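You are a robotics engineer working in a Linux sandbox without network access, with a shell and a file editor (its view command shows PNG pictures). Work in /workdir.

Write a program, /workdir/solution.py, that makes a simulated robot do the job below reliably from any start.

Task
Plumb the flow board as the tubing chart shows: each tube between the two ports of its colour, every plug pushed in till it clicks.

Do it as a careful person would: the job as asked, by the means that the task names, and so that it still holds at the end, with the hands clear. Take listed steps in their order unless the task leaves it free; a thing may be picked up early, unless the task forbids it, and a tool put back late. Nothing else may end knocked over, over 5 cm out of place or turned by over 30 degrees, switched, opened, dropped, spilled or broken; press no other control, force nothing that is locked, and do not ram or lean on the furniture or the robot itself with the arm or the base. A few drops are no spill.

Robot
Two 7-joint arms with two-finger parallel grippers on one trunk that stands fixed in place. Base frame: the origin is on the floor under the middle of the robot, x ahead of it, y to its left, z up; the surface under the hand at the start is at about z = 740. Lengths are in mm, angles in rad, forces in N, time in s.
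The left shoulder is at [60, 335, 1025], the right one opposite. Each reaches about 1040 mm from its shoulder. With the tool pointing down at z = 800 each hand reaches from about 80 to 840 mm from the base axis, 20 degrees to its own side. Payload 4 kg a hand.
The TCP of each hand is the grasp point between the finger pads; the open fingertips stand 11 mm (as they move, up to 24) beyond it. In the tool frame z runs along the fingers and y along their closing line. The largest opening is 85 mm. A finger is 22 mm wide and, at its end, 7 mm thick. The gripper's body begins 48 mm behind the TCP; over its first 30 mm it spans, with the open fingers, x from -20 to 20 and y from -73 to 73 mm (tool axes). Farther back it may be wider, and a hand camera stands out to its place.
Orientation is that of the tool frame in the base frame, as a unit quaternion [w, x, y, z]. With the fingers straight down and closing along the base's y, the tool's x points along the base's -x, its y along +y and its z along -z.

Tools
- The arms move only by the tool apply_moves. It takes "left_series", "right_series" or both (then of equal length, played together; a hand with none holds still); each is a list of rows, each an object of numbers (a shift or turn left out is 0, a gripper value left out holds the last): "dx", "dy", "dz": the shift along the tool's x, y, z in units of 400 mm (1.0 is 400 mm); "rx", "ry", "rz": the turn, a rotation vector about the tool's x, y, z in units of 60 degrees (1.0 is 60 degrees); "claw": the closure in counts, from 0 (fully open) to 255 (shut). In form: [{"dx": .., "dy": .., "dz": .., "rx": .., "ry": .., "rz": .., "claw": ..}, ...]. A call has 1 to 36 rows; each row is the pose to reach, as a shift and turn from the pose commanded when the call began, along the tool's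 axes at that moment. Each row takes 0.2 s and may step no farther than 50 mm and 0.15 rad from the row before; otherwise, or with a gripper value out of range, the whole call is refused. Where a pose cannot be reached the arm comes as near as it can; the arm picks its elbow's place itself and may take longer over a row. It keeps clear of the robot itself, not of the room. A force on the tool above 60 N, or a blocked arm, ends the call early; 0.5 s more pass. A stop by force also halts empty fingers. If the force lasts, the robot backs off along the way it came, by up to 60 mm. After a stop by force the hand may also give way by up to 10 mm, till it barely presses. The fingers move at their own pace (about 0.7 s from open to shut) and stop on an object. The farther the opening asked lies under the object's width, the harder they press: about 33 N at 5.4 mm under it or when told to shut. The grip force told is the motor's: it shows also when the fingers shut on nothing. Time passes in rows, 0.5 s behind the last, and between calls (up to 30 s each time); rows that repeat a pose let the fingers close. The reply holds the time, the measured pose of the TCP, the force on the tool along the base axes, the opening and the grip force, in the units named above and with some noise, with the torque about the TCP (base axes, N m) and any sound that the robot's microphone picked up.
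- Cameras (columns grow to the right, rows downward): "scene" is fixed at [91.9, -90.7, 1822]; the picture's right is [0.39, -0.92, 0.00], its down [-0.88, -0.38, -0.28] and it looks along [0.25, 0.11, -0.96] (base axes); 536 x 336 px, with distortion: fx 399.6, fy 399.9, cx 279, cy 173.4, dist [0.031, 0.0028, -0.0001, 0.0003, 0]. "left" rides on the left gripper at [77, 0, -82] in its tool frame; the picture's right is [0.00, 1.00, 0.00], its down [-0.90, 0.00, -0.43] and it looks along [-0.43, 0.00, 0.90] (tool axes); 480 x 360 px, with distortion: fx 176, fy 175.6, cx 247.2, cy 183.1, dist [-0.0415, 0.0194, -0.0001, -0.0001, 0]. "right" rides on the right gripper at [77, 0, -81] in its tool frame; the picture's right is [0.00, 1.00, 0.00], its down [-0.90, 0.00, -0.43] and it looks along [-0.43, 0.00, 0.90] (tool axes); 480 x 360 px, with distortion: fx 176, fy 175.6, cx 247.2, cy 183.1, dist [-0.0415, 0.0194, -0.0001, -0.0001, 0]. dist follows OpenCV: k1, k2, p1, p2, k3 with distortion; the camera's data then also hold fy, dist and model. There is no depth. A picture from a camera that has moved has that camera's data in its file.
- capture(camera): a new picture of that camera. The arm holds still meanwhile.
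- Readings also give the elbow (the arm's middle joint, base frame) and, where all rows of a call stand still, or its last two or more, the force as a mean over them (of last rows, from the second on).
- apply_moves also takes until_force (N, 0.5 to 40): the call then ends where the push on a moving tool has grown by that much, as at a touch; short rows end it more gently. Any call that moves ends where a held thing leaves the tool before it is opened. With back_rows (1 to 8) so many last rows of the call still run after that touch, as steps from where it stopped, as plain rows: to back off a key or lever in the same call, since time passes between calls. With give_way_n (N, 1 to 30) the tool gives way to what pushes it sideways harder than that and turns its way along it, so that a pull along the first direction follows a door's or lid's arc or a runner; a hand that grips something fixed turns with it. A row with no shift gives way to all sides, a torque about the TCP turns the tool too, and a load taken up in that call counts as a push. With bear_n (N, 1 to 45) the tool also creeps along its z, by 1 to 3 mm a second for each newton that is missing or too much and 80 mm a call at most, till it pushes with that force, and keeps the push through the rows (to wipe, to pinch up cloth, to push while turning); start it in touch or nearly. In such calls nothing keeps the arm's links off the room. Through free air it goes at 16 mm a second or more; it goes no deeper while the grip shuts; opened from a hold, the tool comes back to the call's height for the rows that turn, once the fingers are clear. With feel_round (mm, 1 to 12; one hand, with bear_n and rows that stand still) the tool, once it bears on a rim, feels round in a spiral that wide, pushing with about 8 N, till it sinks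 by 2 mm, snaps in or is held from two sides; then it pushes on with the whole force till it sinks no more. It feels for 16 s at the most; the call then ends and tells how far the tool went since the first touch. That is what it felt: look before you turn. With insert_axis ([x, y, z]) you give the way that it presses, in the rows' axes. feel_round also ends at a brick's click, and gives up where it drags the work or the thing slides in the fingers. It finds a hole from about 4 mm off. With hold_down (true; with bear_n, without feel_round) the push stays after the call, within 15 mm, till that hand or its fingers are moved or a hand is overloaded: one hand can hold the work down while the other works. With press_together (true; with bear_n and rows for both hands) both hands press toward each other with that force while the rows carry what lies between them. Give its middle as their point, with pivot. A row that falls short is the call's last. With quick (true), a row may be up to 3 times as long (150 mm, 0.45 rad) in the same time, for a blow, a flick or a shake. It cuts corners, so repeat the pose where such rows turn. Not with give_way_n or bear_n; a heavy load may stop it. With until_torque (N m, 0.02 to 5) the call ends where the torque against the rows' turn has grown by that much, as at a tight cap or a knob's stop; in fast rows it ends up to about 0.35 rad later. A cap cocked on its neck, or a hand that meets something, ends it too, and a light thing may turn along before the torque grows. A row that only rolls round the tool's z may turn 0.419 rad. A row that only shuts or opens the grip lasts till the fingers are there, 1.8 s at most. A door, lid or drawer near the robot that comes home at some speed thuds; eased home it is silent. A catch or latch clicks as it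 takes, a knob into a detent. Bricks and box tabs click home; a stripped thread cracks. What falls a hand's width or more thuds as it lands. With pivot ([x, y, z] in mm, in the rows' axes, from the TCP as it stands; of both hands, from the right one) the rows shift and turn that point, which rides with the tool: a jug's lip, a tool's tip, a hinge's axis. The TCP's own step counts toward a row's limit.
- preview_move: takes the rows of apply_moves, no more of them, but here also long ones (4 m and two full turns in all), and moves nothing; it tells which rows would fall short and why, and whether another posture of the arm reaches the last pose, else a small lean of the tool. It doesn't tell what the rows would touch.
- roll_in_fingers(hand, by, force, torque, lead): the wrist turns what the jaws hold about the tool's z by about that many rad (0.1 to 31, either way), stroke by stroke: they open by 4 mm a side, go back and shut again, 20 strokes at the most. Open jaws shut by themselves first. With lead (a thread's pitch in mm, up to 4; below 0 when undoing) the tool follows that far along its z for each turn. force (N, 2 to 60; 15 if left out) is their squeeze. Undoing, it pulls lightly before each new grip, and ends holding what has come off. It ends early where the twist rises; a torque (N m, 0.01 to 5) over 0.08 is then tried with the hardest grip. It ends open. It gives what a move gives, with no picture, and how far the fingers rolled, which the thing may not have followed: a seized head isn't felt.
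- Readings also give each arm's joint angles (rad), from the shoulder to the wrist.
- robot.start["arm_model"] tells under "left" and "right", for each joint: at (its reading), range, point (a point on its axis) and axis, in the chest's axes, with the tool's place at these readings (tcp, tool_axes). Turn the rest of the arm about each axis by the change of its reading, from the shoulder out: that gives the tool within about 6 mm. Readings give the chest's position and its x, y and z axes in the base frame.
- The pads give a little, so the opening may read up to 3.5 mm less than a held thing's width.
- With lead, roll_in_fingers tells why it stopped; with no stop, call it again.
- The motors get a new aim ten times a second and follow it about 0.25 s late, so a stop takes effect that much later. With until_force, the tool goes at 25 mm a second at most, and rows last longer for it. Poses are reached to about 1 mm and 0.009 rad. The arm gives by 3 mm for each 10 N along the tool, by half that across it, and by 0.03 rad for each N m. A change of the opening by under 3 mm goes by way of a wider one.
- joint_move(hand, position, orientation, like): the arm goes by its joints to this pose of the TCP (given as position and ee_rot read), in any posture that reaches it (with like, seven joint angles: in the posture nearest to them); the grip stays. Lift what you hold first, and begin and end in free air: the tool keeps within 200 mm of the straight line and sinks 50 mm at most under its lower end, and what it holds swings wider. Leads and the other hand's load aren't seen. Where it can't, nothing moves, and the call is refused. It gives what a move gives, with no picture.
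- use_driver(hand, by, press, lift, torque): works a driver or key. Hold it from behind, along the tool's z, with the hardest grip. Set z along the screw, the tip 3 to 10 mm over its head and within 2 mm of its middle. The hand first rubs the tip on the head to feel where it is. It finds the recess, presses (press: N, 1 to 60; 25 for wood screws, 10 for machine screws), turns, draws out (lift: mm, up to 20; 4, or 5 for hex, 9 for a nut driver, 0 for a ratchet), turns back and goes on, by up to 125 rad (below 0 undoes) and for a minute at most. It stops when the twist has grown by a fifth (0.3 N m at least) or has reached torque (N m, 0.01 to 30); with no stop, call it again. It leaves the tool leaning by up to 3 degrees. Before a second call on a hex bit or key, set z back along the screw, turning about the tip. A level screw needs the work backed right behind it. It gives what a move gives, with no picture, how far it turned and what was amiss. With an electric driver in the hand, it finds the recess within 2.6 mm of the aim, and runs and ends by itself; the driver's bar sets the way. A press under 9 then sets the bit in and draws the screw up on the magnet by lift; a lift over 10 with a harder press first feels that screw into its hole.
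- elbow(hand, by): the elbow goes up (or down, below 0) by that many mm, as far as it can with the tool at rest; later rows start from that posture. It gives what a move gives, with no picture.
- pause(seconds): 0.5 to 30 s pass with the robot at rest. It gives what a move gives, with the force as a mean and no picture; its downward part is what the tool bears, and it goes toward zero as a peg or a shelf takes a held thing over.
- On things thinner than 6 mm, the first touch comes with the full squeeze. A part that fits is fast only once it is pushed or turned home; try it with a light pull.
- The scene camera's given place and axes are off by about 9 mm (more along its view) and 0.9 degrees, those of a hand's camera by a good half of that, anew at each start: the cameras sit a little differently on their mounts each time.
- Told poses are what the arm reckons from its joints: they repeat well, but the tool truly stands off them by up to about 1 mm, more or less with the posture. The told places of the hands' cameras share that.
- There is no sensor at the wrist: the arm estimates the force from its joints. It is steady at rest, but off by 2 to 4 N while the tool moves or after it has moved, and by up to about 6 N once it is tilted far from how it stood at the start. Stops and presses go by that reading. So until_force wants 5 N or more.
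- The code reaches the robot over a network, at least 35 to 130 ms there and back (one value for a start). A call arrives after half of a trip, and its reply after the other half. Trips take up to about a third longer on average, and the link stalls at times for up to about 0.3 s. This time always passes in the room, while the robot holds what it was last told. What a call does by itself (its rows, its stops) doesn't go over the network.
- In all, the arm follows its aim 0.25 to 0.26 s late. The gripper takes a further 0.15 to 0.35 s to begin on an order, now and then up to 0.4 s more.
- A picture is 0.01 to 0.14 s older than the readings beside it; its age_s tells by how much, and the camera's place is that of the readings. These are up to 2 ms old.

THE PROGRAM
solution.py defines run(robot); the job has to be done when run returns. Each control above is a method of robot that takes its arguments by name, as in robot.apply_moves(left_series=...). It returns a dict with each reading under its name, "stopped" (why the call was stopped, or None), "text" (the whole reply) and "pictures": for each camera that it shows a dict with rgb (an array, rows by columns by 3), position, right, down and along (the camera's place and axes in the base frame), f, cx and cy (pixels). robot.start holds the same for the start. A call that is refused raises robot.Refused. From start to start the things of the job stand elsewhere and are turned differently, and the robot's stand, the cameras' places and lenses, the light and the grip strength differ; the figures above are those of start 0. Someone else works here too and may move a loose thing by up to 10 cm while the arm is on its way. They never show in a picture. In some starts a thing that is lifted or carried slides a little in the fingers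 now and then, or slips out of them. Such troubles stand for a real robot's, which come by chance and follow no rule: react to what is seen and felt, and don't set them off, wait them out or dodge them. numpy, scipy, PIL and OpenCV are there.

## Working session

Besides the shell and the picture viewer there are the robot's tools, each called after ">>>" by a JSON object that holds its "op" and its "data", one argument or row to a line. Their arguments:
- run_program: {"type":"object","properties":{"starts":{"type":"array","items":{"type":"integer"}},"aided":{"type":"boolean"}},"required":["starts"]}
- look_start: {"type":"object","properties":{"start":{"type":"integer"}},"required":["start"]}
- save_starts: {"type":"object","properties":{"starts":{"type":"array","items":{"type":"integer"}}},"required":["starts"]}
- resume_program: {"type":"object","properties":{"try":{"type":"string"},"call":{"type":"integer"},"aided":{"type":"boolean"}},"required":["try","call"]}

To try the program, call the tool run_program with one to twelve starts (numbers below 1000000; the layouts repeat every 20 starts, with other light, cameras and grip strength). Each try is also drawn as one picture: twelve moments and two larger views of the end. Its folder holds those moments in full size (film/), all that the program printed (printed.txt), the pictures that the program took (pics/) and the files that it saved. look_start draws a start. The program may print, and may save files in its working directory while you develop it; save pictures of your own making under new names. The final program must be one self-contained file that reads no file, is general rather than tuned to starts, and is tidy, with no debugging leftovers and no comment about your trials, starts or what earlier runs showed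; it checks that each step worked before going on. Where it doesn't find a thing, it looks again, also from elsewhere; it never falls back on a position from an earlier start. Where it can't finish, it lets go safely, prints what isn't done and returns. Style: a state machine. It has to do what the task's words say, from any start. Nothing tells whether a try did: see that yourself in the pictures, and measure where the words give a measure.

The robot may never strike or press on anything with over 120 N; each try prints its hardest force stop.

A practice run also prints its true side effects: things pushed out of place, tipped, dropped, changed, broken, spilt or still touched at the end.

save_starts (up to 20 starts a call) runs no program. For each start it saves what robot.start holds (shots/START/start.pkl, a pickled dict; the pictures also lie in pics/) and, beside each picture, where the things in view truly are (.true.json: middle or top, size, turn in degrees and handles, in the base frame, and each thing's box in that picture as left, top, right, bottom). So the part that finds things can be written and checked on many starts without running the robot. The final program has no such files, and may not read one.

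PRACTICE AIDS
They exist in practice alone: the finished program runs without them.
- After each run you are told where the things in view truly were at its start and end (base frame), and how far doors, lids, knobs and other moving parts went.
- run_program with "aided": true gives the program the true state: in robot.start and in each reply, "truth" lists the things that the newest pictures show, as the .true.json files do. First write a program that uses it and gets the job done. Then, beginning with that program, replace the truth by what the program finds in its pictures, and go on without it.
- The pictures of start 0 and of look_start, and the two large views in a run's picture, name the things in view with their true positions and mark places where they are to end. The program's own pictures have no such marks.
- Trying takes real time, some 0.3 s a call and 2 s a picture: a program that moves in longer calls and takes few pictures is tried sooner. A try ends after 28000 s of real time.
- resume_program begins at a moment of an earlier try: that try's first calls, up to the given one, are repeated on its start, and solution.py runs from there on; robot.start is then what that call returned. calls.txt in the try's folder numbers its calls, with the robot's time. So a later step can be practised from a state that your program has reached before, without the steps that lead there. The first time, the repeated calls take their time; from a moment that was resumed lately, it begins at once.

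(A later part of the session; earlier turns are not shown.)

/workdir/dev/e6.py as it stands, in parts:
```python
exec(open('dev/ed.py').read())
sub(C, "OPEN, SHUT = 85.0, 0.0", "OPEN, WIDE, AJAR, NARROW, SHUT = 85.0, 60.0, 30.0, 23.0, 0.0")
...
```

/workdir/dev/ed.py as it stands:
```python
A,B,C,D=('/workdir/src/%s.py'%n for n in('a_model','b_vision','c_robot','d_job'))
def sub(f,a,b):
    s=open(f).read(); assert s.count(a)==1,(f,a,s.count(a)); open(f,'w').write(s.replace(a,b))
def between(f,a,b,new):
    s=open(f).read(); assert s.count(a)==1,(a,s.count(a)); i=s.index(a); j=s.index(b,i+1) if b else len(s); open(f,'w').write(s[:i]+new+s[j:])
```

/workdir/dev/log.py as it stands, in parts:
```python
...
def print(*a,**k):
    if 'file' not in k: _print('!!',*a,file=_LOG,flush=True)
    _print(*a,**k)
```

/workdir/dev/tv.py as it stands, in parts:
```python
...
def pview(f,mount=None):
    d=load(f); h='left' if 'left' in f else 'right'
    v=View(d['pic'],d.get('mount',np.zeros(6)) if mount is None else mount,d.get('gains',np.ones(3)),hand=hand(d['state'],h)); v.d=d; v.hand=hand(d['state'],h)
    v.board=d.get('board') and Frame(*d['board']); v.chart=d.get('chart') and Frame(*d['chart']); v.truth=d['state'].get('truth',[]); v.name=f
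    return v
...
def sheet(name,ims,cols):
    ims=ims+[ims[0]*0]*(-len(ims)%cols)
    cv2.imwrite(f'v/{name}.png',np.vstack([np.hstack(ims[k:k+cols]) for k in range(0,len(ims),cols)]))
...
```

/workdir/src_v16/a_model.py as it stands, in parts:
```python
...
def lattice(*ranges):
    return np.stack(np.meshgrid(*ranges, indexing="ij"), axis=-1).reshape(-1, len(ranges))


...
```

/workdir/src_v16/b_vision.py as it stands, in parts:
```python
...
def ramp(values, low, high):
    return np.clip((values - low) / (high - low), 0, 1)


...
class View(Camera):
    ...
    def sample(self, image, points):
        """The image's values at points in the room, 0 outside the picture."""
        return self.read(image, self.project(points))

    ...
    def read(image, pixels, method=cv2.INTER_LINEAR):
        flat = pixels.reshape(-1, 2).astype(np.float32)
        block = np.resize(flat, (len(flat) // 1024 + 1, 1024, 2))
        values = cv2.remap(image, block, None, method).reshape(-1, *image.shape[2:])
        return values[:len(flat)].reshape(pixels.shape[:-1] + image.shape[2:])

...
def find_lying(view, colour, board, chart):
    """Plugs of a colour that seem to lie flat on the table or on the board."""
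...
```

```bash
cd /workdir && cat dev/tv.py | head -40; ./lg.sh 082 'noosed|snag' | head; grep -n -E "==|choices|close|calibrated" runs/082_start820/log.txt | cut -c1-250 | head -60; cat src/b_vision.py | sed -n 1,110p
```

```text
import pickle,json,sys,time
exec(open('src/a_model.py').read()+open('src/b_vision.py').read())
np.set_printoptions(precision=2,suppress=True,linewidth=170)
def hand(st,h):
    q=st[h+'_ee_rot']; return np.array(st[h+'_position']),Rotation.from_quat(q[1:]+q[:1]).as_matrix(),st[h+'_width']
def truth(s):
    th={}
    for c in ('scene','left','right'):
        for t in json.load(open(f'shots/{s}/pics/000_{c}.true.json'))['things']: th[(t['name'],tuple(t['centre']))]=t
    return list(th.values())
def load(f):
    d=pickle.load(open(f,'rb'))
    if 'png' in d: d['pic']['rgb']=cv2.imdecode(d['png'],1)[...,::-1].copy()
    return d
def pview(f,mount=None):
    d=load(f); h='left' if 'left' in f else 'right'
    v=View(d['pic'],d.get('mount',np.zeros(6)) if mount is None else mount,d.get('gains',np.ones(3)),hand=hand(d['state'],h)); v.d=d; v.hand=hand(d['state'],h)
    v.board=d.get('board') and Frame(*d['board']); v.chart=d.get('chart') and Frame(*d['chart']); v.truth=d['state'].get('truth',[]); v.name=f
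    return v
def tplugs(v,col): return [np.array(t['centre']) for t in v.truth if t['name']==col+' tube plug']
import glob
def say(*a): pass
def crop(v,plugs,sc=7,r=42,flip=True):
    c=v.project(plugs[0].middle); M=np.array([[sc,0,(r*0.6-c[0])*sc],[0,sc,(r-c[1])*sc]])
    im=cv2.warpAffine(np.clip(v.rgb*170/np.percentile(v.rgb,80),0,255).astype(np.uint8)[...,::-1].copy(),M,(int(1.2*r*sc),2*r*sc),flags=cv2.INTER_CUBIC)
    for p,col in zip(plugs,((0,255,0),(255,0,255),(255,255,0))):
        for q in v.project(outline_points(v,p.middle[None],p.axis[None],edge_marks()[0])[0]): cv2.circle(im,tuple(np.rint(M@[*q,1]).astype(int).tolist()),2,col,-1)
    return im[::-1,::-1] if flip else im
def sheet(name,ims,cols):
    ims=ims+[ims[0]*0]*(-len(ims)%cols)
    cv2.imwrite(f'v/{name}.png',np.vstack([np.hstack(ims[k:k+cols]) for k in range(0,len(ims),cols)]))
def pv(f,w=85):
    j=json.load(open(f[:-4]+'.json')); p={k:(np.array(v) if isinstance(v,list) else v) for k,v in j.items()}; p['rgb']=cv2.imread(f)[...,::-1].copy(); p.setdefault('f',p.get('fx'))
    T=np.column_stack([p['right'],p['down'],p['along']])@np.array([[0,1,0],[-.903,0,-.43],[-.43,0,.903]])
    return View(p,hand=None if 'scene' in f else (p['position']-T@[77,0,-82],T,w))
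--- /workdir/runs/082_start820 640 t1060.7 r1269
--- /workdir/runs/082_start839 373 t666.9 r1023
 # noosed 70 176.0
--- /workdir/runs/082_start842 355 t654.9 r1088
--- /workdir/runs/082_start843 327 t602.4 r900
--- /workdir/runs/082_start844 346 t655.9 r1055
--- /workdir/runs/082_start845 387 t692.7 r1178
--- /workdir/runs/082_start846 352 t646.3 r1027
--- /workdir/runs/082_start847 339 t595.4 r932
--- /workdir/runs/082_start848 347 t625.5 r999
1:== FIND_BOARD None after call 0
7:== CALIBRATE None after call 4
24:   # calibrated [330.74  41.94 740.24] -90.22315464103025 [ 1.8  -3.9  16.64] [0.01 0.53 0.27] 0.028633462334290982 6
38:   # calibrated [329.89  40.   740.6 ] -90.33916315796392 [2.44 3.04 7.13] [-0.59  0.51  0.13] 0.02779990714877556 5
39:== READ_CHART None after call 33
44:== CHOOSE_TUBE None after call 36
45:== PICK_UP black after call 36
51:   # choices [(array([319., 333., 747.]), np.float64(0.82))] [(array([319., 333., 747.]), (1, -48), 0, np.float64(0.96))]
52:   # choices [(array([294., 272., 747.]), np.float64(0.78))] [(array([294., 272., 747.]), (-1, 0), 0, np.float64(0.72))]
53:   # choices [(array([286., -33., 764.]), np.float64(0.25))] []
54:   # choices [(array([331., 157., 793.]), np.float64(0.23))] [(array([331., 157., 793.]), (1, -48), 0, np.float64(0.48))]
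55:   # choices [(array([326., 206., 793.]), np.float64(0.46))] [(array([326., 206., 793.]), (1, -48), 0, np.float64(0.7))]
56:   # choices [(array([356., 137., 793.]), np.float64(0.45))] [(array([356., 137., 793.]), (1, -48), 0, np.float64(0.65))]
57:   # choices [(array([289.,  52., 793.]), np.float64(0.28))] [(array([289.,  52., 793.]), (1, -48), 0, np.float64(0.54))]
58:   # choices [(array([318., 330., 747.]), np.float64(0.24))] [(array([318., 330., 747.]), (1, -48), 0, np.float64(0.5))]
61:   # choices [(array([317., 334., 747.]), np.float64(0.94)), (array([294., 272., 747.]), np.float64(0.9))] [(array([317., 334., 747.]), (1, -48), 0, np.float64(0.96))]
75:== CATCH black after call 50
96:== PLUG_IN black after call 64
117:== PLUG_IN black after call 77
139:== CHOOSE_TUBE black after call 90
140:== PICK_UP green after call 90
146:   # choices [(array([282., 459., 748.]), np.float64(0.68))] [(array([282., 459., 748.]), (1, -48), 0, np.float64(0.94))]
147:   # choices [(array([275., 393., 748.]), np.float64(0.62))] [(array([275., 393., 748.]), (1, -48), 0, np.float64(0.89))]
148:   # choices [(array([275., 390., 747.]), np.float64(0.24))] [(array([275., 390., 747.]), (1, -48), 0, np.float64(0.26))]
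151:   # choices [(array([282., 459., 746.]), np.float64(0.91)), (array([274., 394., 747.]), np.float64(0.83))] [(array([274., 394., 747.]), (1, -48), 0, np.float64(0.91))]
166:== CATCH green after call 105
184:== PLUG_IN green after call 117
207:== PLUG_IN green after call 131
229:== CHOOSE_TUBE green after call 144
230:== PICK_UP blue after call 144
239:   # choices [(array([ 345., -320.,  747.]), np.float64(0.25))] [(array([ 345., -320.,  747.]), (1, -48), 0, np.float64(0.36))]
242:   # choices [] []
247:   # choices [(array([ 370., -376.,  748.]), np.float64(0.54))] [(array([ 370., -376.,  748.]), (1, -48), 0, np.float64(0.33))]
248:   # choices [(array([ 346., -312.,  748.]), np.float64(0.4))] [(array([ 346., -312.,  748.]), (1, 0), 0, np.float64(-0.03))]
251:   # choices [] []
255:   # choices [] []
260:   # choices [(array([ 345., -322.,  747.]), np.float64(0.16))] [(array([ 345., -322.,  747.]), (1, -48), 0, np.float64(-0.2))]
263:   # choices [] []
266:== RECOVER blue after call 169
271:== CHOOSE_TUBE blue after call 173
272:== PICK_UP blue after call 173
281:   # choices [(array([ 345., -320.,  747.]), np.float64(0.18))] [(array([ 345., -320.,  747.]), (-1, -25), 0, np.float64(-0.85))]
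284:   # choices [] []
289:   # choices [(array([ 371., -379.,  748.]), np.float64(0.46))] [(array([ 371., -379.,  748.]), (-1, -25), 0, np.float64(-0.21))]
290:   # choices [(array([ 342., -323.,  748.]), np.float64(0.43))] [(array([ 342., -323.,  748.]), (-1, 0), 0, np.float64(-0.91))]
293:   # choices [] []
297:   # choices [] []
303:== RECOVER blue after call 195
309:== CHOOSE_TUBE blue after call 200
310:== PICK_UP blue after call 200
319:   # choices [(array([ 348., -317.,  747.]), np.float64(0.17))] [(array([ 348., -317.,  747.]), (-1, -25), 0, np.float64(-1.47))]
322:   # choices [] []
327:   # choices [(array([ 370., -380.,  748.]), np.float64(0.48))] [(array([ 370., -380.,  748.]), (1, -48), 0, np.float64(-0.22))]
328:   # choices [(array([ 343., -321.,  748.]), np.float64(0.42))] [(array([ 343., -321.,  748.]), (-1, 0), 0, np.float64(-1.53))]
331:   # choices [] []
335:   # choices [] []
341:== RECOVER blue after call 222
347:== CHOOSE_TUBE blue after call 227
348:== PICK_UP yellow after call 227
354:   # choices [(array([485., -61., 748.]), np.float64(0.73))] [(array([485., -61., 748.]), (-1, 0), 0, np.float64(0.3))]

# ---------------------------------------------------------------- pictures

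GAMMA = 1.6


def ramp(values, low, high):
    return np.clip((values - low) / (high - low), 0, 1)


def likeness(rgb, colour, ground):
    """How much pixels look like a tube colour or like a plug's tan tip, from 0 to 1.

    Black is what is darker than the ground, which is given as a brightness.
    """
    hue, saturation, value = np.moveaxis(cv2.cvtColor(rgb, cv2.COLOR_RGB2HSV), -1, 0)
    if colour == "black":
        return ramp(np.log((ground + 8) / (value + 8)), 0.2, 0.7) * ramp(saturation, 0.55, 0.35)
    if colour == "yellow":  # glare makes yellow paler, but also turns it away from tan
        saturation = saturation + 0.3 * ramp(hue, 42, 50)
    middle, width, pale, full = {
        "red": (0, 14, 0.3, 0.55), "yellow": (51, 11, 0.42, 0.62), "green": (125, 27, 0.2, 0.42),
        "blue": (222, 20, 0.28, 0.52), "tan": (34, 16, 0.12, 0.3)}[colour]
    away = np.abs(wrapped(hue - middle))
    return ramp(away, width + 10, width) * ramp(saturation, pale, full) * ramp(value, 12, 28)


class Camera:
    """The camera of a picture; `mount` is its shift and turn (rad) from its told place."""

    def __init__(self, picture, mount=np.zeros(6)):
        axes = np.column_stack([picture[key] for key in ("right", "down", "along")])
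        self.picture = picture
        self.position = picture["position"] + axes @ mount[:3]
        self.axes = axes @ Rotation.from_rotvec(mount[3:]).as_matrix()
        self.focal = picture["f"]

    def project(self, points):
        picture = self.picture
        local = (points - self.position) @ self.axes
        depth = np.maximum(local[..., 2], 1.0)
        x, y = np.clip(local[..., 0] / depth, -3, 3), np.clip(local[..., 1] / depth, -3, 3)
        k1, k2, p1, p2, k3 = picture.get("dist", np.zeros(5))
        r2 = x * x + y * y
        radial = 1 + r2 * (k1 + r2 * (k2 + r2 * k3))
        column = x * radial + 2 * p1 * x * y + p2 * (r2 + 2 * x * x)
        row = y * radial + 2 * p2 * x * y + p1 * (r2 + 2 * y * y)
        return np.stack([column * self.focal + picture["cx"],
                         row * picture.get("fy", self.focal) + picture["cy"]], axis=-1)


class View(Camera):
    """A picture that is looked up by points in the room. `hand` is (TCP, tool axes, opening)."""

    def __init__(self, picture, mount=np.zeros(6), gains=np.ones(3), hand=None):
        super().__init__(picture, mount)
        self.rgb = (picture["rgb"] * gains).astype(np.float32)
        self.free = np.ones(self.rgb.shape[:2], np.float32)
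        if hand is not None:
            self._hide_fingers(*hand)
        self._layers = {}

    def _hide_fingers(self, position, axes, width):
        corners = [self.project(position + lattice(*box) @ axes.T) for box in finger_boxes(width)]
        for pad, *links in (corners[:4], corners[4:]):
            for outline in (pad, np.vstack(links[:2]), links[2]):
                cv2.fillConvexPoly(self.free, cv2.convexHull(np.rint(outline).astype(np.int32)), 0)

    def sample(self, image, points):
        """The image's values at points in the room, 0 outside the picture."""
        return self.read(image, self.project(points))

    @staticmethod
    def read(image, pixels, method=cv2.INTER_LINEAR):
        flat = pixels.reshape(-1, 2).astype(np.float32)
        block = np.resize(flat, (len(flat) // 1024 + 1, 1024, 2))
        values = cv2.remap(image, block, None, method).reshape(-1, *image.shape[2:])
        return values[:len(flat)].reshape(pixels.shape[:-1] + image.shape[2:])

    def layers(self, colour, distance):
        """Likeness to the colour, likeness to a plug's tip, and visibility, for plugs this far away."""
        width = 2 * BODY[2] * self.focal / max(distance, 100)
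        size = 7 + 6 * int(width / 4)
        if (colour, size) not in self._layers:
            smooth = cv2.GaussianBlur(self.rgb, (0, 0), 0.6)
            ground = cv2.morphologyEx(smooth.max(axis=2), cv2.MORPH_CLOSE,
                                      cv2.getStructuringElement(cv2.MORPH_ELLIPSE, (size, size)))
            maps = [likeness(smooth, name, ground) * self.free for name in (colour, "tan")]
            self._layers[colour, size] = np.dstack(maps + [self.free]).astype(np.float32)
        return self._layers[colour, size]

    def shows(self, colour, points):
        """The layers' values at points in the room."""
        distance = np.linalg.norm(points.reshape(-1, 3)[::20] - self.position, axis=1).min()
        return self.sample(self.layers(colour, distance), points)


# ---------------------------------------------------------------- board and chart

def shades(rgb):
    """Brightness and two colour contrasts, on a log scale."""
    mix = np.array([[0.33, 1.2, 0.5], [0.33, -1.2, 0.5], [0.33, 0.0, -1.0]], np.float32)
    return np.log(np.asarray(rgb, np.float32) + 15) @ mix


def pattern(chart):
    """Points on the board, or on its drawing, with their shades."""
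    uv = lattice(np.arange(-168.0, 169, 12), np.arange(-92.0, 93, 11))
    uv = uv[np.linalg.norm(uv[:, None] - np.array(list(PORTS.values())), axis=2).min(axis=1) > 10]
    rgb = np.tile(PAPER_RGB if chart else PLATE_RGB, (len(uv), 1))
```

```bash
cd /workdir && sed -n 235,424p src/b_vision.py; sed -n 278,332p src/d_job.py
```

```text
def outline_points(camera, middles, axes, marks):
    """Points on the outlines of plugs as a camera sees them.

    A mark is (along the axis, sideways, bulge of an end face, shift along the axis's image).
    """
    ray = unit(middles - camera.position)
    side = unit(np.cross(axes, ray))
    forward = np.cross(ray, side)
    along, sideways, bulge, shift = (marks[:, k, None] for k in range(4))
    centres = middles[:, None] + along * axes[:, None]
    slant = ((centres - camera.position) * axes[:, None]).sum(axis=2, keepdims=True)
    rim = np.cross(axes, side)[:, None] * np.sign(slant)
    return centres + sideways * side[:, None] + bulge * rim + shift * forward[:, None]


# How far the middle and the axis of a plug may be from a guess.
LYING, FREE = (2, 2, 0.2, 0.15, 0.15, 0.004), (2.5, 2.5, 2.5, 0.12, 0.12, 0.12)
SHIFTED = (5, 5, 2, 0.008, 0.008, 0.008)
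PLUG_ZONES = {
    "body": np.vstack([lattice([-11, -5, 1, 7], [-5, 0, 5], [0], [0]),
                       lattice([BODY[0]], [-3, 3], [-6], [2]), lattice([BODY[1]], [-4.5, 4.5], [5], [-2])]),
    "left": lattice([-11, -5, 1, 7], [-9.5], [0], [0]),
    "right": lattice([-11, -5, 1, 7], [9.5], [0], [0]),
    "front": lattice([BODY[1]], [-6, 6], [4], [3]),
    "back": lattice([BODY[0]], [-6.5, 6.5], [-3], [-3.5]),
    "neck": lattice([-16, -19, -24], [0], [0], [0]),
    "tip": lattice([15, 18], [0], [0], [0]),
}


def plug_scores(view, colour, middles, axes):
    """How well plugs at these places explain the view: 1 at best, near 0 for nothing there."""
    marks = np.vstack(list(PLUG_ZONES.values()))
    seen = view.shows(colour, outline_points(view, middles, axes, marks))
    ends = np.cumsum([len(zone) for zone in PLUG_ZONES.values()])[:-1]
    body, left, right, front, back, neck, tip = (z.mean(axis=1) for z in np.split(seen, ends, axis=1))
    around = np.array([z[:, 0] + 0.4 * (1 - z[:, 2]) for z in (left, right, front, back)])
    ground = 0.6 * around.mean(axis=0) + 0.4 * around.max(axis=0)
    right_way = neck[:, 0] - tip[:, 0]
    ends_match = 0.15 * (np.minimum(right_way, 5 * right_way + 0.5) + tip[:, 1] * (1 - tip[:, 0]) * body[:, 0])
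    return 0.7 * (body[:, 0] - ground) + ends_match


def edge_marks():
    """Marks on a plug's outline, and the same marks 1 mm farther out."""
    sides = [(s, BODY[2]) for s in np.arange(-12.0, 9, 2)] + [(s, TIP[2]) for s in (14, 15.5, 17, 18)]
    sides += [(s, NECK[2]) for s in (-18.5, -17)] + [(s, TUBE_RADIUS) for s in (-23, -25)]
    marks = [((s, sign * r, 0, 0), (0, sign, 0, 0)) for s, r in sides for sign in (-1, 1)]
    for s, radius, offsets in ((BODY[0], BODY[2], (5.2,)), (BODY[1], BODY[2], (4, 5.2)),
                               (TIP[1], TIP[2] - 0.5, (0.6,))):
        for offset, sign in itertools.product(offsets, (-1, 1)):
            bulge = np.sign(s) * np.sqrt(radius ** 2 - offset ** 2)
            marks.append(((s, sign * offset, bulge, 0), (0, 0, 0, np.sign(s))))
    inner, outward = np.array(marks).transpose(1, 0, 2)
    return inner, inner + outward


def find_edges(view, plug, reach):
    """Pixels on the edges next to a plug's outline, their normals and their weights."""
    inner, outer = (view.project(outline_points(view, plug.middle[None], plug.axis[None], marks)[0])
                    for marks in edge_marks())
    normals = unit(outer - inner)
    steps = np.arange(-4, 4.01, 0.125)
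    lines = inner[:, None] + steps[:, None] * normals[:, None]
    light = np.abs(view.read(view.rgb ** GAMMA, lines, cv2.INTER_CUBIC))
    grain = 3.0 * (light.mean(axis=(1, 2))[:, None] + 1) ** 0.7
    light += 1.2 * (light - light.mean(axis=2, keepdims=True))  # colour counts more than shade
    slope = np.linalg.norm(light[:, 12:] - light[:, :-12], axis=2) / grain
    steps = steps[6:-6]
    crests = slope * (slope == maximum_filter(slope, size=(1, 7)))
    best = (crests * np.exp(-0.5 * (steps / reach) ** 2)).argmax(axis=1)
    weights = ramp(slope[np.arange(len(best)), best], 0.3, 2.0) * (np.abs(steps[best]) < steps[-1])
    weights *= view.read(view.free, lines).min(axis=1)
    return inner + steps[best, None] * normals, normals, weights


def sharpen_plug(views, plug, leeway):
    """Fit a plug's outline to the edges in the views; its score is the share of edges that fit."""
    marks, _ = edge_marks()
    start = fit = np.append(plug.middle, plug.axis)

    def misses(x):
        outlines = (v.project(outline_points(v, x[None, :3], unit(x[None, 3:]), marks)[0]) for v in views)
        return np.concatenate([((outline - pixels) * normals).sum(axis=1)
                               for outline, (pixels, normals, _) in zip(outlines, edges)])

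    for reach in (2.0, 1.3, 1.0):
        edges = [find_edges(view, Plug(fit[:3], unit(fit[3:])), reach) for view in views]
        weights = np.concatenate([edge[2] for edge in edges])
        fit = least_squares(lambda x: np.append(misses(x) * weights, 0.2 * (x - start) / leeway),
                            fit, loss="cauchy", f_scale=0.4 * reach).x
    return Plug(fit[:3], unit(fit[3:]), np.mean((np.abs(misses(fit)) < 0.8) & (weights > 0.2)))


def fit_plug(views, colour, guess, leeway, usual_axis=None):
    """The plug near a guess that fits the views' colours and edges best.

    `leeway` tells how far its middle and its axis may be from the guess. As glare can hide
    the colour of one side, the edges are also tried all round with the `usual_axis`.
    """
    def score(x):
        size = np.linalg.norm(x[:, 3:], axis=1)
        scores = [plug_scores(view, colour, x[:, :3], unit(x[:, 3:])) for view in views]
        return np.mean(scores, axis=0) - 0.1 * (size - 1) ** 2

    best, by_colour = climb(score, np.append(guess.middle, guess.axis), leeway)
    starts = [Plug(best[:3], unit(best[3:])), Plug(best[:3], guess.axis), guess]
    if usual_axis is not None:
        starts += [Plug(best[:3] + shift, usual_axis) for shift in lattice([-3, 0, 3], [-3, 0, 3], [0])]
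    plug = max((sharpen_plug(views, start, leeway) for start in starts), key=lambda plug: plug.score)
    by_colour = min(by_colour, score(np.append(plug.middle, plug.axis)[None])[0] + 0.2)
    return Plug(plug.middle, plug.axis, np.sqrt(max(by_colour, 0)) * plug.score ** 2)


def distinct(plugs):
    """The plugs, best first, without those that lie on a better one."""
    kept = []
    for plug in sorted(plugs, key=lambda plug: -plug.score):
        if all(np.linalg.norm(plug.middle - better.middle) > 17 for better in kept):
            kept.append(plug)
    return kept


def search_plugs(views, colour, places, axes, leeway, count):
    """The best few plugs that lie apart, starting from all pairs of these places and axes."""
    shown = np.min([view.shows(colour, places)[:, 0] for view in views], axis=0)
    places = places[shown > 0.2]
    if not len(places):
        return []
    scores = np.array([np.mean([plug_scores(view, colour, places, np.tile(axis, (len(places), 1)))
                                for view in views], axis=0) for axis in axes])
    plugs = []
    for _ in range(count):
        if scores.max() < 0.1:
            break
        axis, place = np.unravel_index(scores.argmax(), scores.shape)
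        senses = (1, -1) if abs(axes[axis, 2]) < 0.6 else (1,)
        plugs += [fit_plug(views, colour, Plug(places[place], sense * axes[axis]), leeway) for sense in senses]
        scores[:, np.linalg.norm(places - places[place], axis=1) < 20] = 0
    return distinct(plugs)


def find_lying(view, colour, board, chart):
    """Plugs of a colour that seem to lie flat on the table or on the board."""
    local = lattice(np.arange(-620.0, 720, 4), np.arange(-140.0, 420, 4), [0.0])
    local[:, 2] = board_height(local, margin=3) + BODY[2]
    places = board.to_base(local)
    for share in (0.0, 0.15, 0.3, 0.5):
        sight = chart.to_local(places + share * (view.position - places))
        places = places[np.maximum(sight[:, 2], 0) >= chart_height(sight, margin=0)]
    axes = level(np.arange(0.0, 360, 20))
    return search_plugs([view], colour, places, axes, LYING, count=10)


def find_propped(views, colour, seen):
    """The plug that only seems to lie flat in the first view, or None."""
    ray = unit(seen.middle - views[0].position)
    places = seen.middle + np.outer(np.arange(-70, 50, 2), ray)
    axes = unit(seen.axis + np.outer(np.linspace(-1.2, 1.2, 9), ray))
    return next(iter(search_plugs(views, colour, places, axes, FREE, count=2)), None)


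def crowding(view, plug, along):
    """From 0 to 1, how much of the tubes lies where the fingers would come down beside a plug."""
    spots = lattice(along + np.arange(-14.0, 13, 1.5), np.r_[-22:-11:1.5, 11.5:23:1.5], [-3.0])
    places = plug.middle + spots @ turn(UP, heading_of(plug.axis)).T
    return max(np.percentile(view.shows(colour, places)[:, 0], (80, 97)).mean() for colour in COLOURS)


def stirred(before, after, colour):
    """Whether something of this colour has moved between two pictures from one place."""
    change = cv2.blur((after.layers(colour, 170) - before.layers(colour, 170))[..., 0], (2, 5))
    say("stirred", np.sum(np.abs(change) > 0.45))
    return np.sum(np.abs(change) > 0.45) > 12


def find_hanging(views, colour, near):
    """The plug that hangs tip down somewhere near a place, or None."""
    places = near + lattice(np.arange(-80.0, 81, 3.5), np.arange(-130.0, 131, 3.5), np.arange(-60.0, 85, 4))
    places = places[np.linalg.norm(places - views[-1].position, axis=1) > 110]
    axes = unit(lattice(*[[-0.9, -0.35, 0, 0.35, 0.9]] * 2, [-1.0]))
    plugs = search_plugs(views, colour, places, axes, FREE, count=4)
    plugs += [fit_plug(views, colour, plug, FREE, -UP) for plug in plugs[:2]]
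    return next(iter(distinct(plugs)), None)


def shows_plug(view, colour, plug):
    """Whether the view shows such a plug within a few mm of its place."""
    places = plug.middle + lattice([-3, 0, 3], [-3, 0, 3], [0])
    return plug_scores(view, colour, places, np.tile(plug.axis, (len(places), 1))).max() > 0.2
                if room := self.room(grasp.pose(hand)):
                    bonus = way[3] * (-0.2 if misses % 2 else 0.2 if shift else 1)
                    grasp.merit = merit + bonus - 0.6 / room - 0.005 * self.among_loops(grasp.pose(hand))
                    found.append(grasp)
        say("choices", [(p.middle.round(), p.score.round(2)) for p in plugs], [(g.plug.middle.round(), g.way[:2], g.shift, round(g.merit, 2)) for g in sorted(found, key=lambda grasp: -grasp.merit)[:1]])
        return sorted(found, key=lambda grasp: -grasp.merit)

    def sighted_plugs(self):
        """Places where a plug of the tube in work seems to lie, each with the hand for it."""
        for views in self.overviews():
            sighted = []
            for view in views.values():
                for plug in find_lying(view, self.colour, self.board, self.chart)[:4]:
                    hand = self.hands[int(plug.middle[1] < self.board.origin[1])]
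                    if plug.score > 0.15:
                        sighted += [(grasp.merit + plug.score, hand, plug.middle)
                                    for grasp in self.grasps(hand, view, [plug])[:1]]
            for _, hand, place in sorted(sighted, key=lambda entry: -entry[0])[:2]:
                yield hand, place

    def look_closely(self, hand, place):
        """Go above the best plug near a place; the grasp on it as two near views show it, or None."""
        rig = self.rig
        rig.move({hand: self.cleared(hand, pose(place + 170 * UP, hand.side * 70), UP)}, widths={hand: WIDE}, hold=1)
        above = rig.look(hand)
        plugs = [plug for plug in find_lying(above, self.colour, hand.board, self.chart)
                 if plug.distance(place) < 150]
        plugs = [plug for plug in plugs[:3] if plug.score > max(0.25, 0.6 * plugs[0].score)]
        for _ in range(2):
            grasp = next((grasp for grasp in self.grasps(hand, above, plugs)
                          if rig.reaches(hand, *self.approach(hand, grasp), grasp.pose(hand))), None)
            if not grasp:
                break
            high, near = self.approach(hand, grasp)
            say("loops", [round(self.among_loops(p)) for a, b in ((hand.pose, high), (high, near), (near, grasp.pose(hand))) for p in np.linspace(a, b, 4)[1:]])
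            rig.move({hand: high}, {hand: near}, hold=1)
            views = [above, rig.look(hand)]
            flat = fit_plug(views, self.colour, grasp.plug, LYING)
            propped = find_propped(views, self.colour, grasp.plug)
            say("fit", flat, grasp.way[:2], grasp.shift)
            say("propped", propped)
            plug = propped if propped and propped.score > flat.score + 0.17 else flat
            plug = plug.above(hand.board.origin[2])
            if plug.score < 0.38:
                break
            grasp.plug, plugs = plug, [plug]
            if abs(wrapped(grasp.pose(hand)[3] - hand.heading)) < 35 and self.room(grasp.pose(hand)):
                return grasp
            rig.move({hand: high})
        return None

    def pick_up(self):
        rig = self.rig
        for hand, place in self.sighted_plugs():
            if grasp := self.look_closely(hand, place):
```

```bash
cd /workdir && sed -n 230,266p runs/082_start820/log.txt | grep capture; cat > /tmp/s.py <<'E'
exec(open('dev/tv.py').read())
fs=[f for f in sorted(glob.glob('runs/082_start820/c*_*.pkl')) if 144<int(f.split('/c')[-1][:3])<169][:6]
ims=[]
for f in fs:
    v=pview(f); print(f,v.d.get('gains'))
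    ims.append(np.clip(v.rgb,0,255).astype(np.uint8)[...,::-1])
    for p in ([345,-321,750.],[369,-378,750.]):
        pts=np.array(p)+lattice([-3,0,3],[-5,0,5],[0])
        rgb=v.sample(v.rgb,pts); print(np.median(rgb,0), np.median(cv2.cvtColor(rgb[None],cv2.COLOR_RGB2HSV)[0],0))
sheet('a',ims,3)
E
python /tmp/s.py
```

```text
147 t265.8 r381 capture c147_left
148 t265.8 r382 capture c148_right
150 t269.4 r386 capture c150_left
151 t269.4 r386 capture c151_right
153 t272.9 r390 capture c153_right
156 t279.3 r395 capture c156_left
157 t279.3 r395 capture c157_right
159 t283.3 r402 capture c159_right
162 t289.8 r407 capture c162_right
165 t295.6 r412 capture c165_left
166 t295.6 r412 capture c166_right
168 t299.7 r416 capture c168_right
runs/082_start820/c147_left.pkl [1.02 0.98 0.99]
[0. 0. 0.] [0. 0. 0.]
[0. 0. 0.] [0. 0. 0.]
runs/082_start820/c148_right.pkl [1. 1. 1.]
[158.67 248.82 249.96] [181.24   0.35 249.96]
[158.25 247.14 248.62] [182.65   0.38 248.62]
runs/082_start820/c150_left.pkl [1.02 0.98 0.99]
[ 85.63 120.75 198.49] [221.33   0.57 198.49]
[31.58 29.27 25.74] [36.09  0.16 31.58]
runs/082_start820/c151_right.pkl [1. 1. 1.]
[0. 0. 0.] [0. 0. 0.]
[0. 0. 0.] [0. 0. 0.]
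runs/082_start820/c153_right.pkl [1. 1. 1.]
[169.03 250.48 250.95] [180.02   0.33 251.74]
[164.5  250.56 252.18] [180.69   0.35 252.18]
runs/082_start820/c156_left.pkl [1.02 0.98 0.99]
[ 60.28 100.11 147.63] [211.73   0.6  147.63]
[ 65.6   99.01 179.53] [222.28   0.63 179.53]
```

View /workdir/v/a.png

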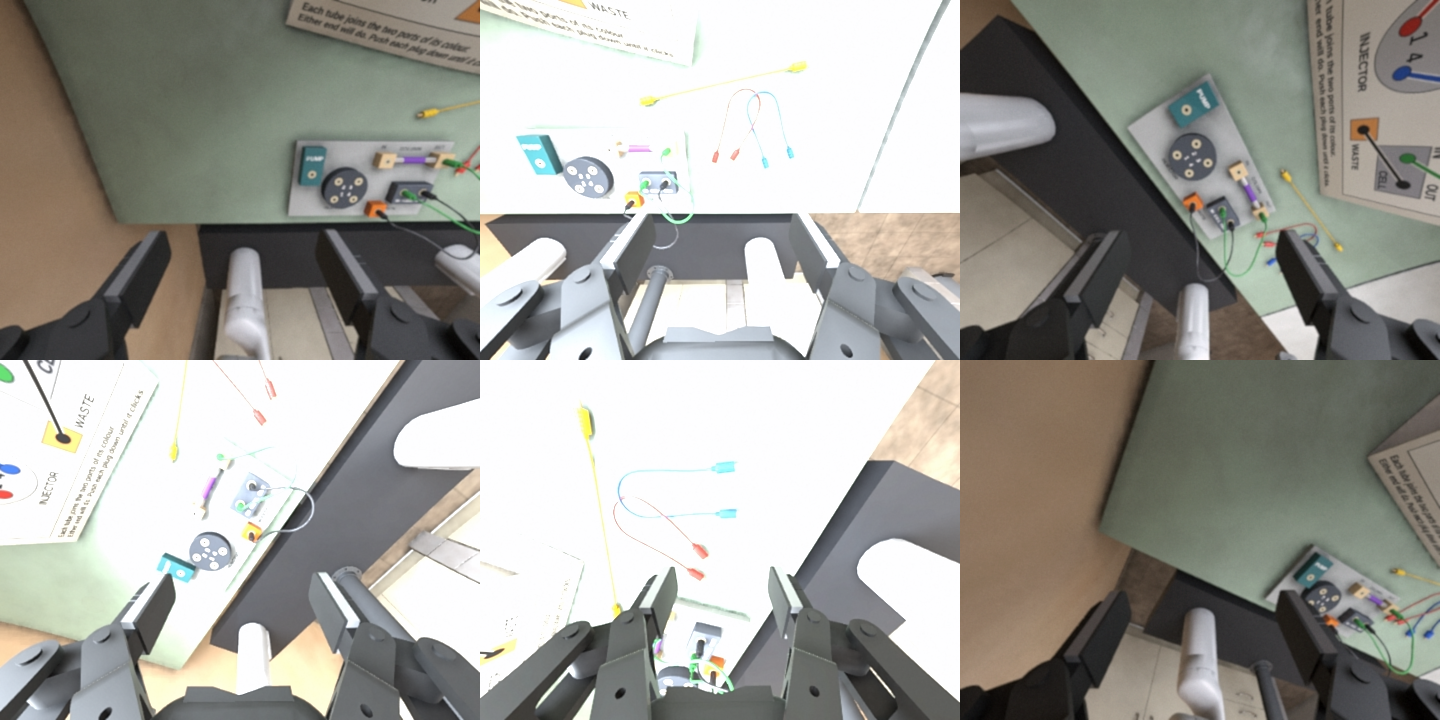

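```bash
cd /workdir && cat > /tmp/e.py <<'E'
exec(open('dev/ed.py').read())
sub(B,'''        saturation = saturation + 0.3 * ramp(hue, 42, 50)
''','''        saturation = saturation + 0.3 * ramp(hue, 42, 50)
    if colour == "blue":  # too much light turns blue into a pale cyan
        burnt = ramp(value, 232, 246)
        hue, saturation = hue + 22 * burnt, saturation * (1 + 0.5 * burnt)
''')
E
python /tmp/e.py; cat > /tmp/s.py <<'E'
exec(open('dev/tv.py').read())
for n in ('148','153','159','162','168'):
    v=pview(f'runs/082_start820/c{n}_right.pkl')
    print(n,[(p.middle.round(),p.axis.round(2),round(p.score,2)) for p in find_lying(v,'blue',v.board,v.chart)[:4]])
E
python /tmp/s.py; grep -n -A22 "== PLUG_IN red" runs/082_start844/log.txt | sed -E 's/q\[[^]]*\]//g' | cut -c1-200 | head -40; cat dev/zoom.py | head -20
```

```text
148 [(array([ 346., -320.,  748.]), array([0.92, 0.39, 0.  ]), np.float64(0.39)), (array([ 371., -377.,  747.]), array([0.89, 0.45, 0.01]), np.float64(0.36)), (array([344., 175., 793.]), array([0.18, 0.98, 0.01]), np.float64(0.19)), (array([386., 158., 793.]), array([ 1.  ,  0.01, -0.  ]), np.float64(0.18))]
153 [(array([ 369., -378.,  747.]), array([-0.9 , -0.44,  0.  ]), np.float64(0.46)), (array([ 344., -321.,  747.]), array([-0.94, -0.34, -0.  ]), np.float64(0.36))]
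159 [(array([ 369., -379.,  747.]), array([-0.9 , -0.44,  0.  ]), np.float64(0.54)), (array([ 345., -321.,  747.]), array([-0.94, -0.34,  0.  ]), np.float64(0.45))]
162 [(array([ 369., -379.,  747.]), array([-0.89, -0.45,  0.01]), np.float64(0.55)), (array([ 344., -321.,  747.]), array([-0.93, -0.36,  0.01]), np.float64(0.52))]
168 [(array([ 344., -321.,  746.]), array([-0.93, -0.36,  0.  ]), np.float64(0.5)), (array([ 368., -378.,  747.]), array([-0.9 , -0.44, -0.  ]), np.float64(0.5))]
499:== PLUG_IN red after call 301
500-302 t571.9 r831 moves | L [365.1, 161.6, 1014.1] h74 r1 l42 F[0, 1, 0] w14.0 g23  | R [368.0, 49.9, 1055.3] h-76 r-0 l34 F[-2, -1, 0] w14.0 g23   
501-303 t576.7 r844 moves | L [349.2, 240.0, 898.1] h70 r0 l41 F[0, 2, 0] w14.0 g23  | R [352.1, 109.4, 848.5] h-70 r-0 l42 F[-2, 0, 1] w14.0 g23   
502-304 t580.0 r855 moves | L [349.9, 240.1, 898.1] h70 r0 l41 F[0, 1, 0] w14.0 g23  | R [352.7, 50.0, 848.4] h-69 r-0 l42 F[-2, 0, -1] w14.0 g23  {'until_force': 8} 
503-305 t580.0 r857 capture c305_right
504-   # rings {'pump': array([-0.43,  0.03,  0.  ]), 'injector 1': array([-0.21, -0.05,  0.  ])}
505-306 t582.0 r863 moves | R [352.7, 48.9, 825.4] h-70 r-0 l42 F[-2, -1, -1] w14.0 g23  {'until_force': 12} 
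506-307 t583.2 r865 moves | R [352.1, 49.3, 826.2] h-70 r0 l42 F[-2, -1, -1] w13.6 g23  {'until_force': 12} 
507-   # above [-0.03  0.26  3.26]
508-308 t584.2 r868 moves | R [352.2, 49.4, 822.4] h-70 r0 l42 F[-2, -1, 0] w13.6 g23   
509-   # press [ 0.01  0.29 -0.56] -0.3000000000000682
510-309 t585.3 r871 moves | R [352.4, 49.3, 820.4] h-70 r0 l42 F[-2, -2, 2] w13.6 g23   
511-   # press [ 0.27  0.26 -2.54] 1.1999999999999318
512-310 t586.3 r875 moves | R [352.5, 49.0, 818.1] h-70 r0 l43 F[-3, -3, 6] w13.6 g23   
513-   # press [ 0.3  -0.02 -4.81] 2.3999999999999773
514-311 t587.4 r878 moves | R [352.7, 49.2, 816.9] h-70 r0 l43 F[-3, -3, 10] w13.6 g23   
515-   # press [ 0.48  0.31 -5.96] 4.699999999999932
516-312 t588.5 r883 moves | R [352.6, 48.8, 815.0] h-70 r0 l43 F[-3, -4, 14] w13.6 g22   
517-   # press [ 0.36 -0.09 -7.85] 6.2999999999999545
518-313 t589.5 r887 moves | R [352.4, 49.2, 814.1] h-70 r0 l43 F[-4, -5, 18] w13.6 g23   
519-   # press [ 0.12  0.54 -8.64] 8.899999999999977
520-   # pushed [ 0.12  0.54 -8.64] 0
521-314 t590.4 r890 moves | R [352.2, 49.7, 814.1] h-70 r0 l43 F[-3, -1, 5] w13.6 g23   
--
540:== PLUG_IN red after call 325
541-326 t627.9 r1020 moves | L [407.3, 144.6, 848.6] h70 r-0 l41 F[0, 1, 1] w14.0 g23   
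542-327 t627.9 r1021 capture c327_left
543-   # rings {'pump': array([-0.44, -0.17,  0.  ])}
544-328 t629.9 r1024 moves | L [407.8, 144.2, 826.3] h70 r0 l41 F[0, 1, 0] w14.0 g23  {'until_force': 12} 
545-329 t631.0 r1026 moves | L [407.3, 143.1, 826.4] h70 r0 l41 F[0, 2, 0] w14.0 g23  {'until_force': 12} 
546-   # above [-0.11 -0.74  2.95]
547-330 t632.0 r1029 moves | L [406.7, 143.2, 823.1] h70 r0 l41 F[-6, 3, 2] w14.0 g22   
548-   # press [-0.78 -0.7  -0.33] 0.20000000000004547
549-331 t633.1 r1031 moves | L [406.3, 143.3, 820.8] h70 r0 l41 F[-3, 3, 4] w14.0 g23   
550-   # press [-1.24 -0.64 -2.61] 1.3999999999999773
551-332 t634.1 r1033 moves | L [406.2, 143.4, 818.7] h70 r0 l41 F[-4, 3, 7] w14.0 g23   
552-   # press [-1.33 -0.54 -4.71] 2.800000000000068
553-333 t635.2 r1036 moves | L [406.4, 143.6, 817.3] h70 r0 l41 F[-4, 4, 12] w14.0 g22   
554-   # press [-1.16 -0.46 -6.08] 4.899999999999977
555-334 t636.2 r1038 moves | L [406.1, 143.5, 813.2] h70 r0 l41 F[-3, 4, 9] w14.0 g23   ['heard: snap']
exec(open('dev/tv.py').read())
ims=[]
for a in sys.argv[1:]:
    run,n,name=a.split(':'); f=glob.glob(f'runs/{run}/c{int(n):03d}_*.pkl')[0]; v=pview(f)
    c=v.project(port_place(v.board,name.replace('_',' '))); sc=4; r=50
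    M=np.array([[sc,0,(r-c[0])*sc],[0,sc,(r*1.1-c[1])*sc]])
    im=cv2.warpAffine(np.clip(v.rgb*170/np.percentile(v.rgb,80),0,255).astype(np.uint8)[...,::-1].copy(),M,(2*r*sc,2*r*sc),flags=cv2.INTER_CUBIC)[::-1,::-1].copy()
    cv2.putText(im,a,(4,14),0,0.45,(0,0,255)); ims.append(im)
sheet('a',ims,3)
```

```bash
cd /workdir && sed -n 521,540p runs/082_start844/log.txt | sed -E 's/q\[[^]]*\]//g' | cut -c1-260; python dev/zoom.py 082_start844:305:injector_1 082_start844:315:injector_1 082_start844:327:injector_1; grep -n -A45 "== PLUG_IN red" runs/082_start845/log.txt | grep -E "capture|pushed|==" | head
```

```text
314 t590.4 r890 moves | R [352.2, 49.7, 814.1] h-70 r0 l43 F[-3, -1, 5] w13.6 g23   
315 t590.4 r892 capture c315_right
   # 176.0
316 t591.5 r895 moves | R [352.3, 48.3, 824.6] h-70 r-0 l42 F[-3, -1, 0] w13.6 g23   
317 t609.0 r967 moves | R [350.4, 50.2, 814.2] h-74 r0 l42 F[-1, -7, 9] w14.0 g23  {'bear_n': 12, 'feel_round': 5} ['the right tool went since the first touch: [-2.2, 1.0, -4.5]']
   # felt [-0.84  1.39 -8.76]
318 t610.0 r971 moves | R [350.3, 50.6, 813.4] h-74 r0 l43 F[-2, -7, 14] w14.0 g23   
   # press [-0.98  2.1  -9.41] 2.699999999999932
319 t611.1 r976 moves | R [350.3, 51.3, 812.7] h-74 r0 l43 F[-2, -7, 20] w14.0 g23   
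   # press [ -0.95   2.99 -10.02] 5.5
320 t612.1 r979 moves | R [350.2, 52.1, 811.5] h-74 r0 l43 F[-3, -7, 25] w14.0 g23   
   # press [ -1.09   4.02 -11.11] 7.7999999999999545
321 t613.1 r982 moves | R [350.1, 52.4, 810.9] h-74 r1 l44 F[-4, -7, 29] w14.0 g23   ['heard: snap']
   # press [ -1.24   4.54 -11.6 ] 10.699999999999932
   # pushed [ -1.24   4.54 -11.6 ] 1
322 t614.0 r987 moves | R [350.0, 52.6, 811.0] h-74 r0 l43 F[-1, -3, 12] w14.0 g23   
323 t615.8 r994 moves | R [349.8, 52.4, 811.1] h-74 r0 l43 F[-2, 0, -1] w29.6 g0   
324 t616.9 r998 moves | R [356.5, 26.5, 835.7] h-74 r0 l42 F[-2, 1, -2] w29.6 g0   
325 t623.6 r1011 moves | R [369.0, -53.8, 962.8] h-74 r0 l43 F[0, -1, -1] w30.0 g0  {'until_force': 6} 
== PLUG_IN red after call 325
523:== PLUG_IN red after call 329
527-333 t597.1 r948 capture c333_right
544-   # pushed [ 0.83  0.78 -8.04] 0
546-343 t606.9 r984 capture c343_right
557-   # pushed [ 0.12  2.52 -9.61] 0
561-== RECOVER red after call 350
562:== PLUG_IN red after call 350
565-353 t637.6 r1086 capture c353_right
583-   # pushed [  0.25   1.6  -11.05] 1
588:== PLUG_IN red after call 366
```

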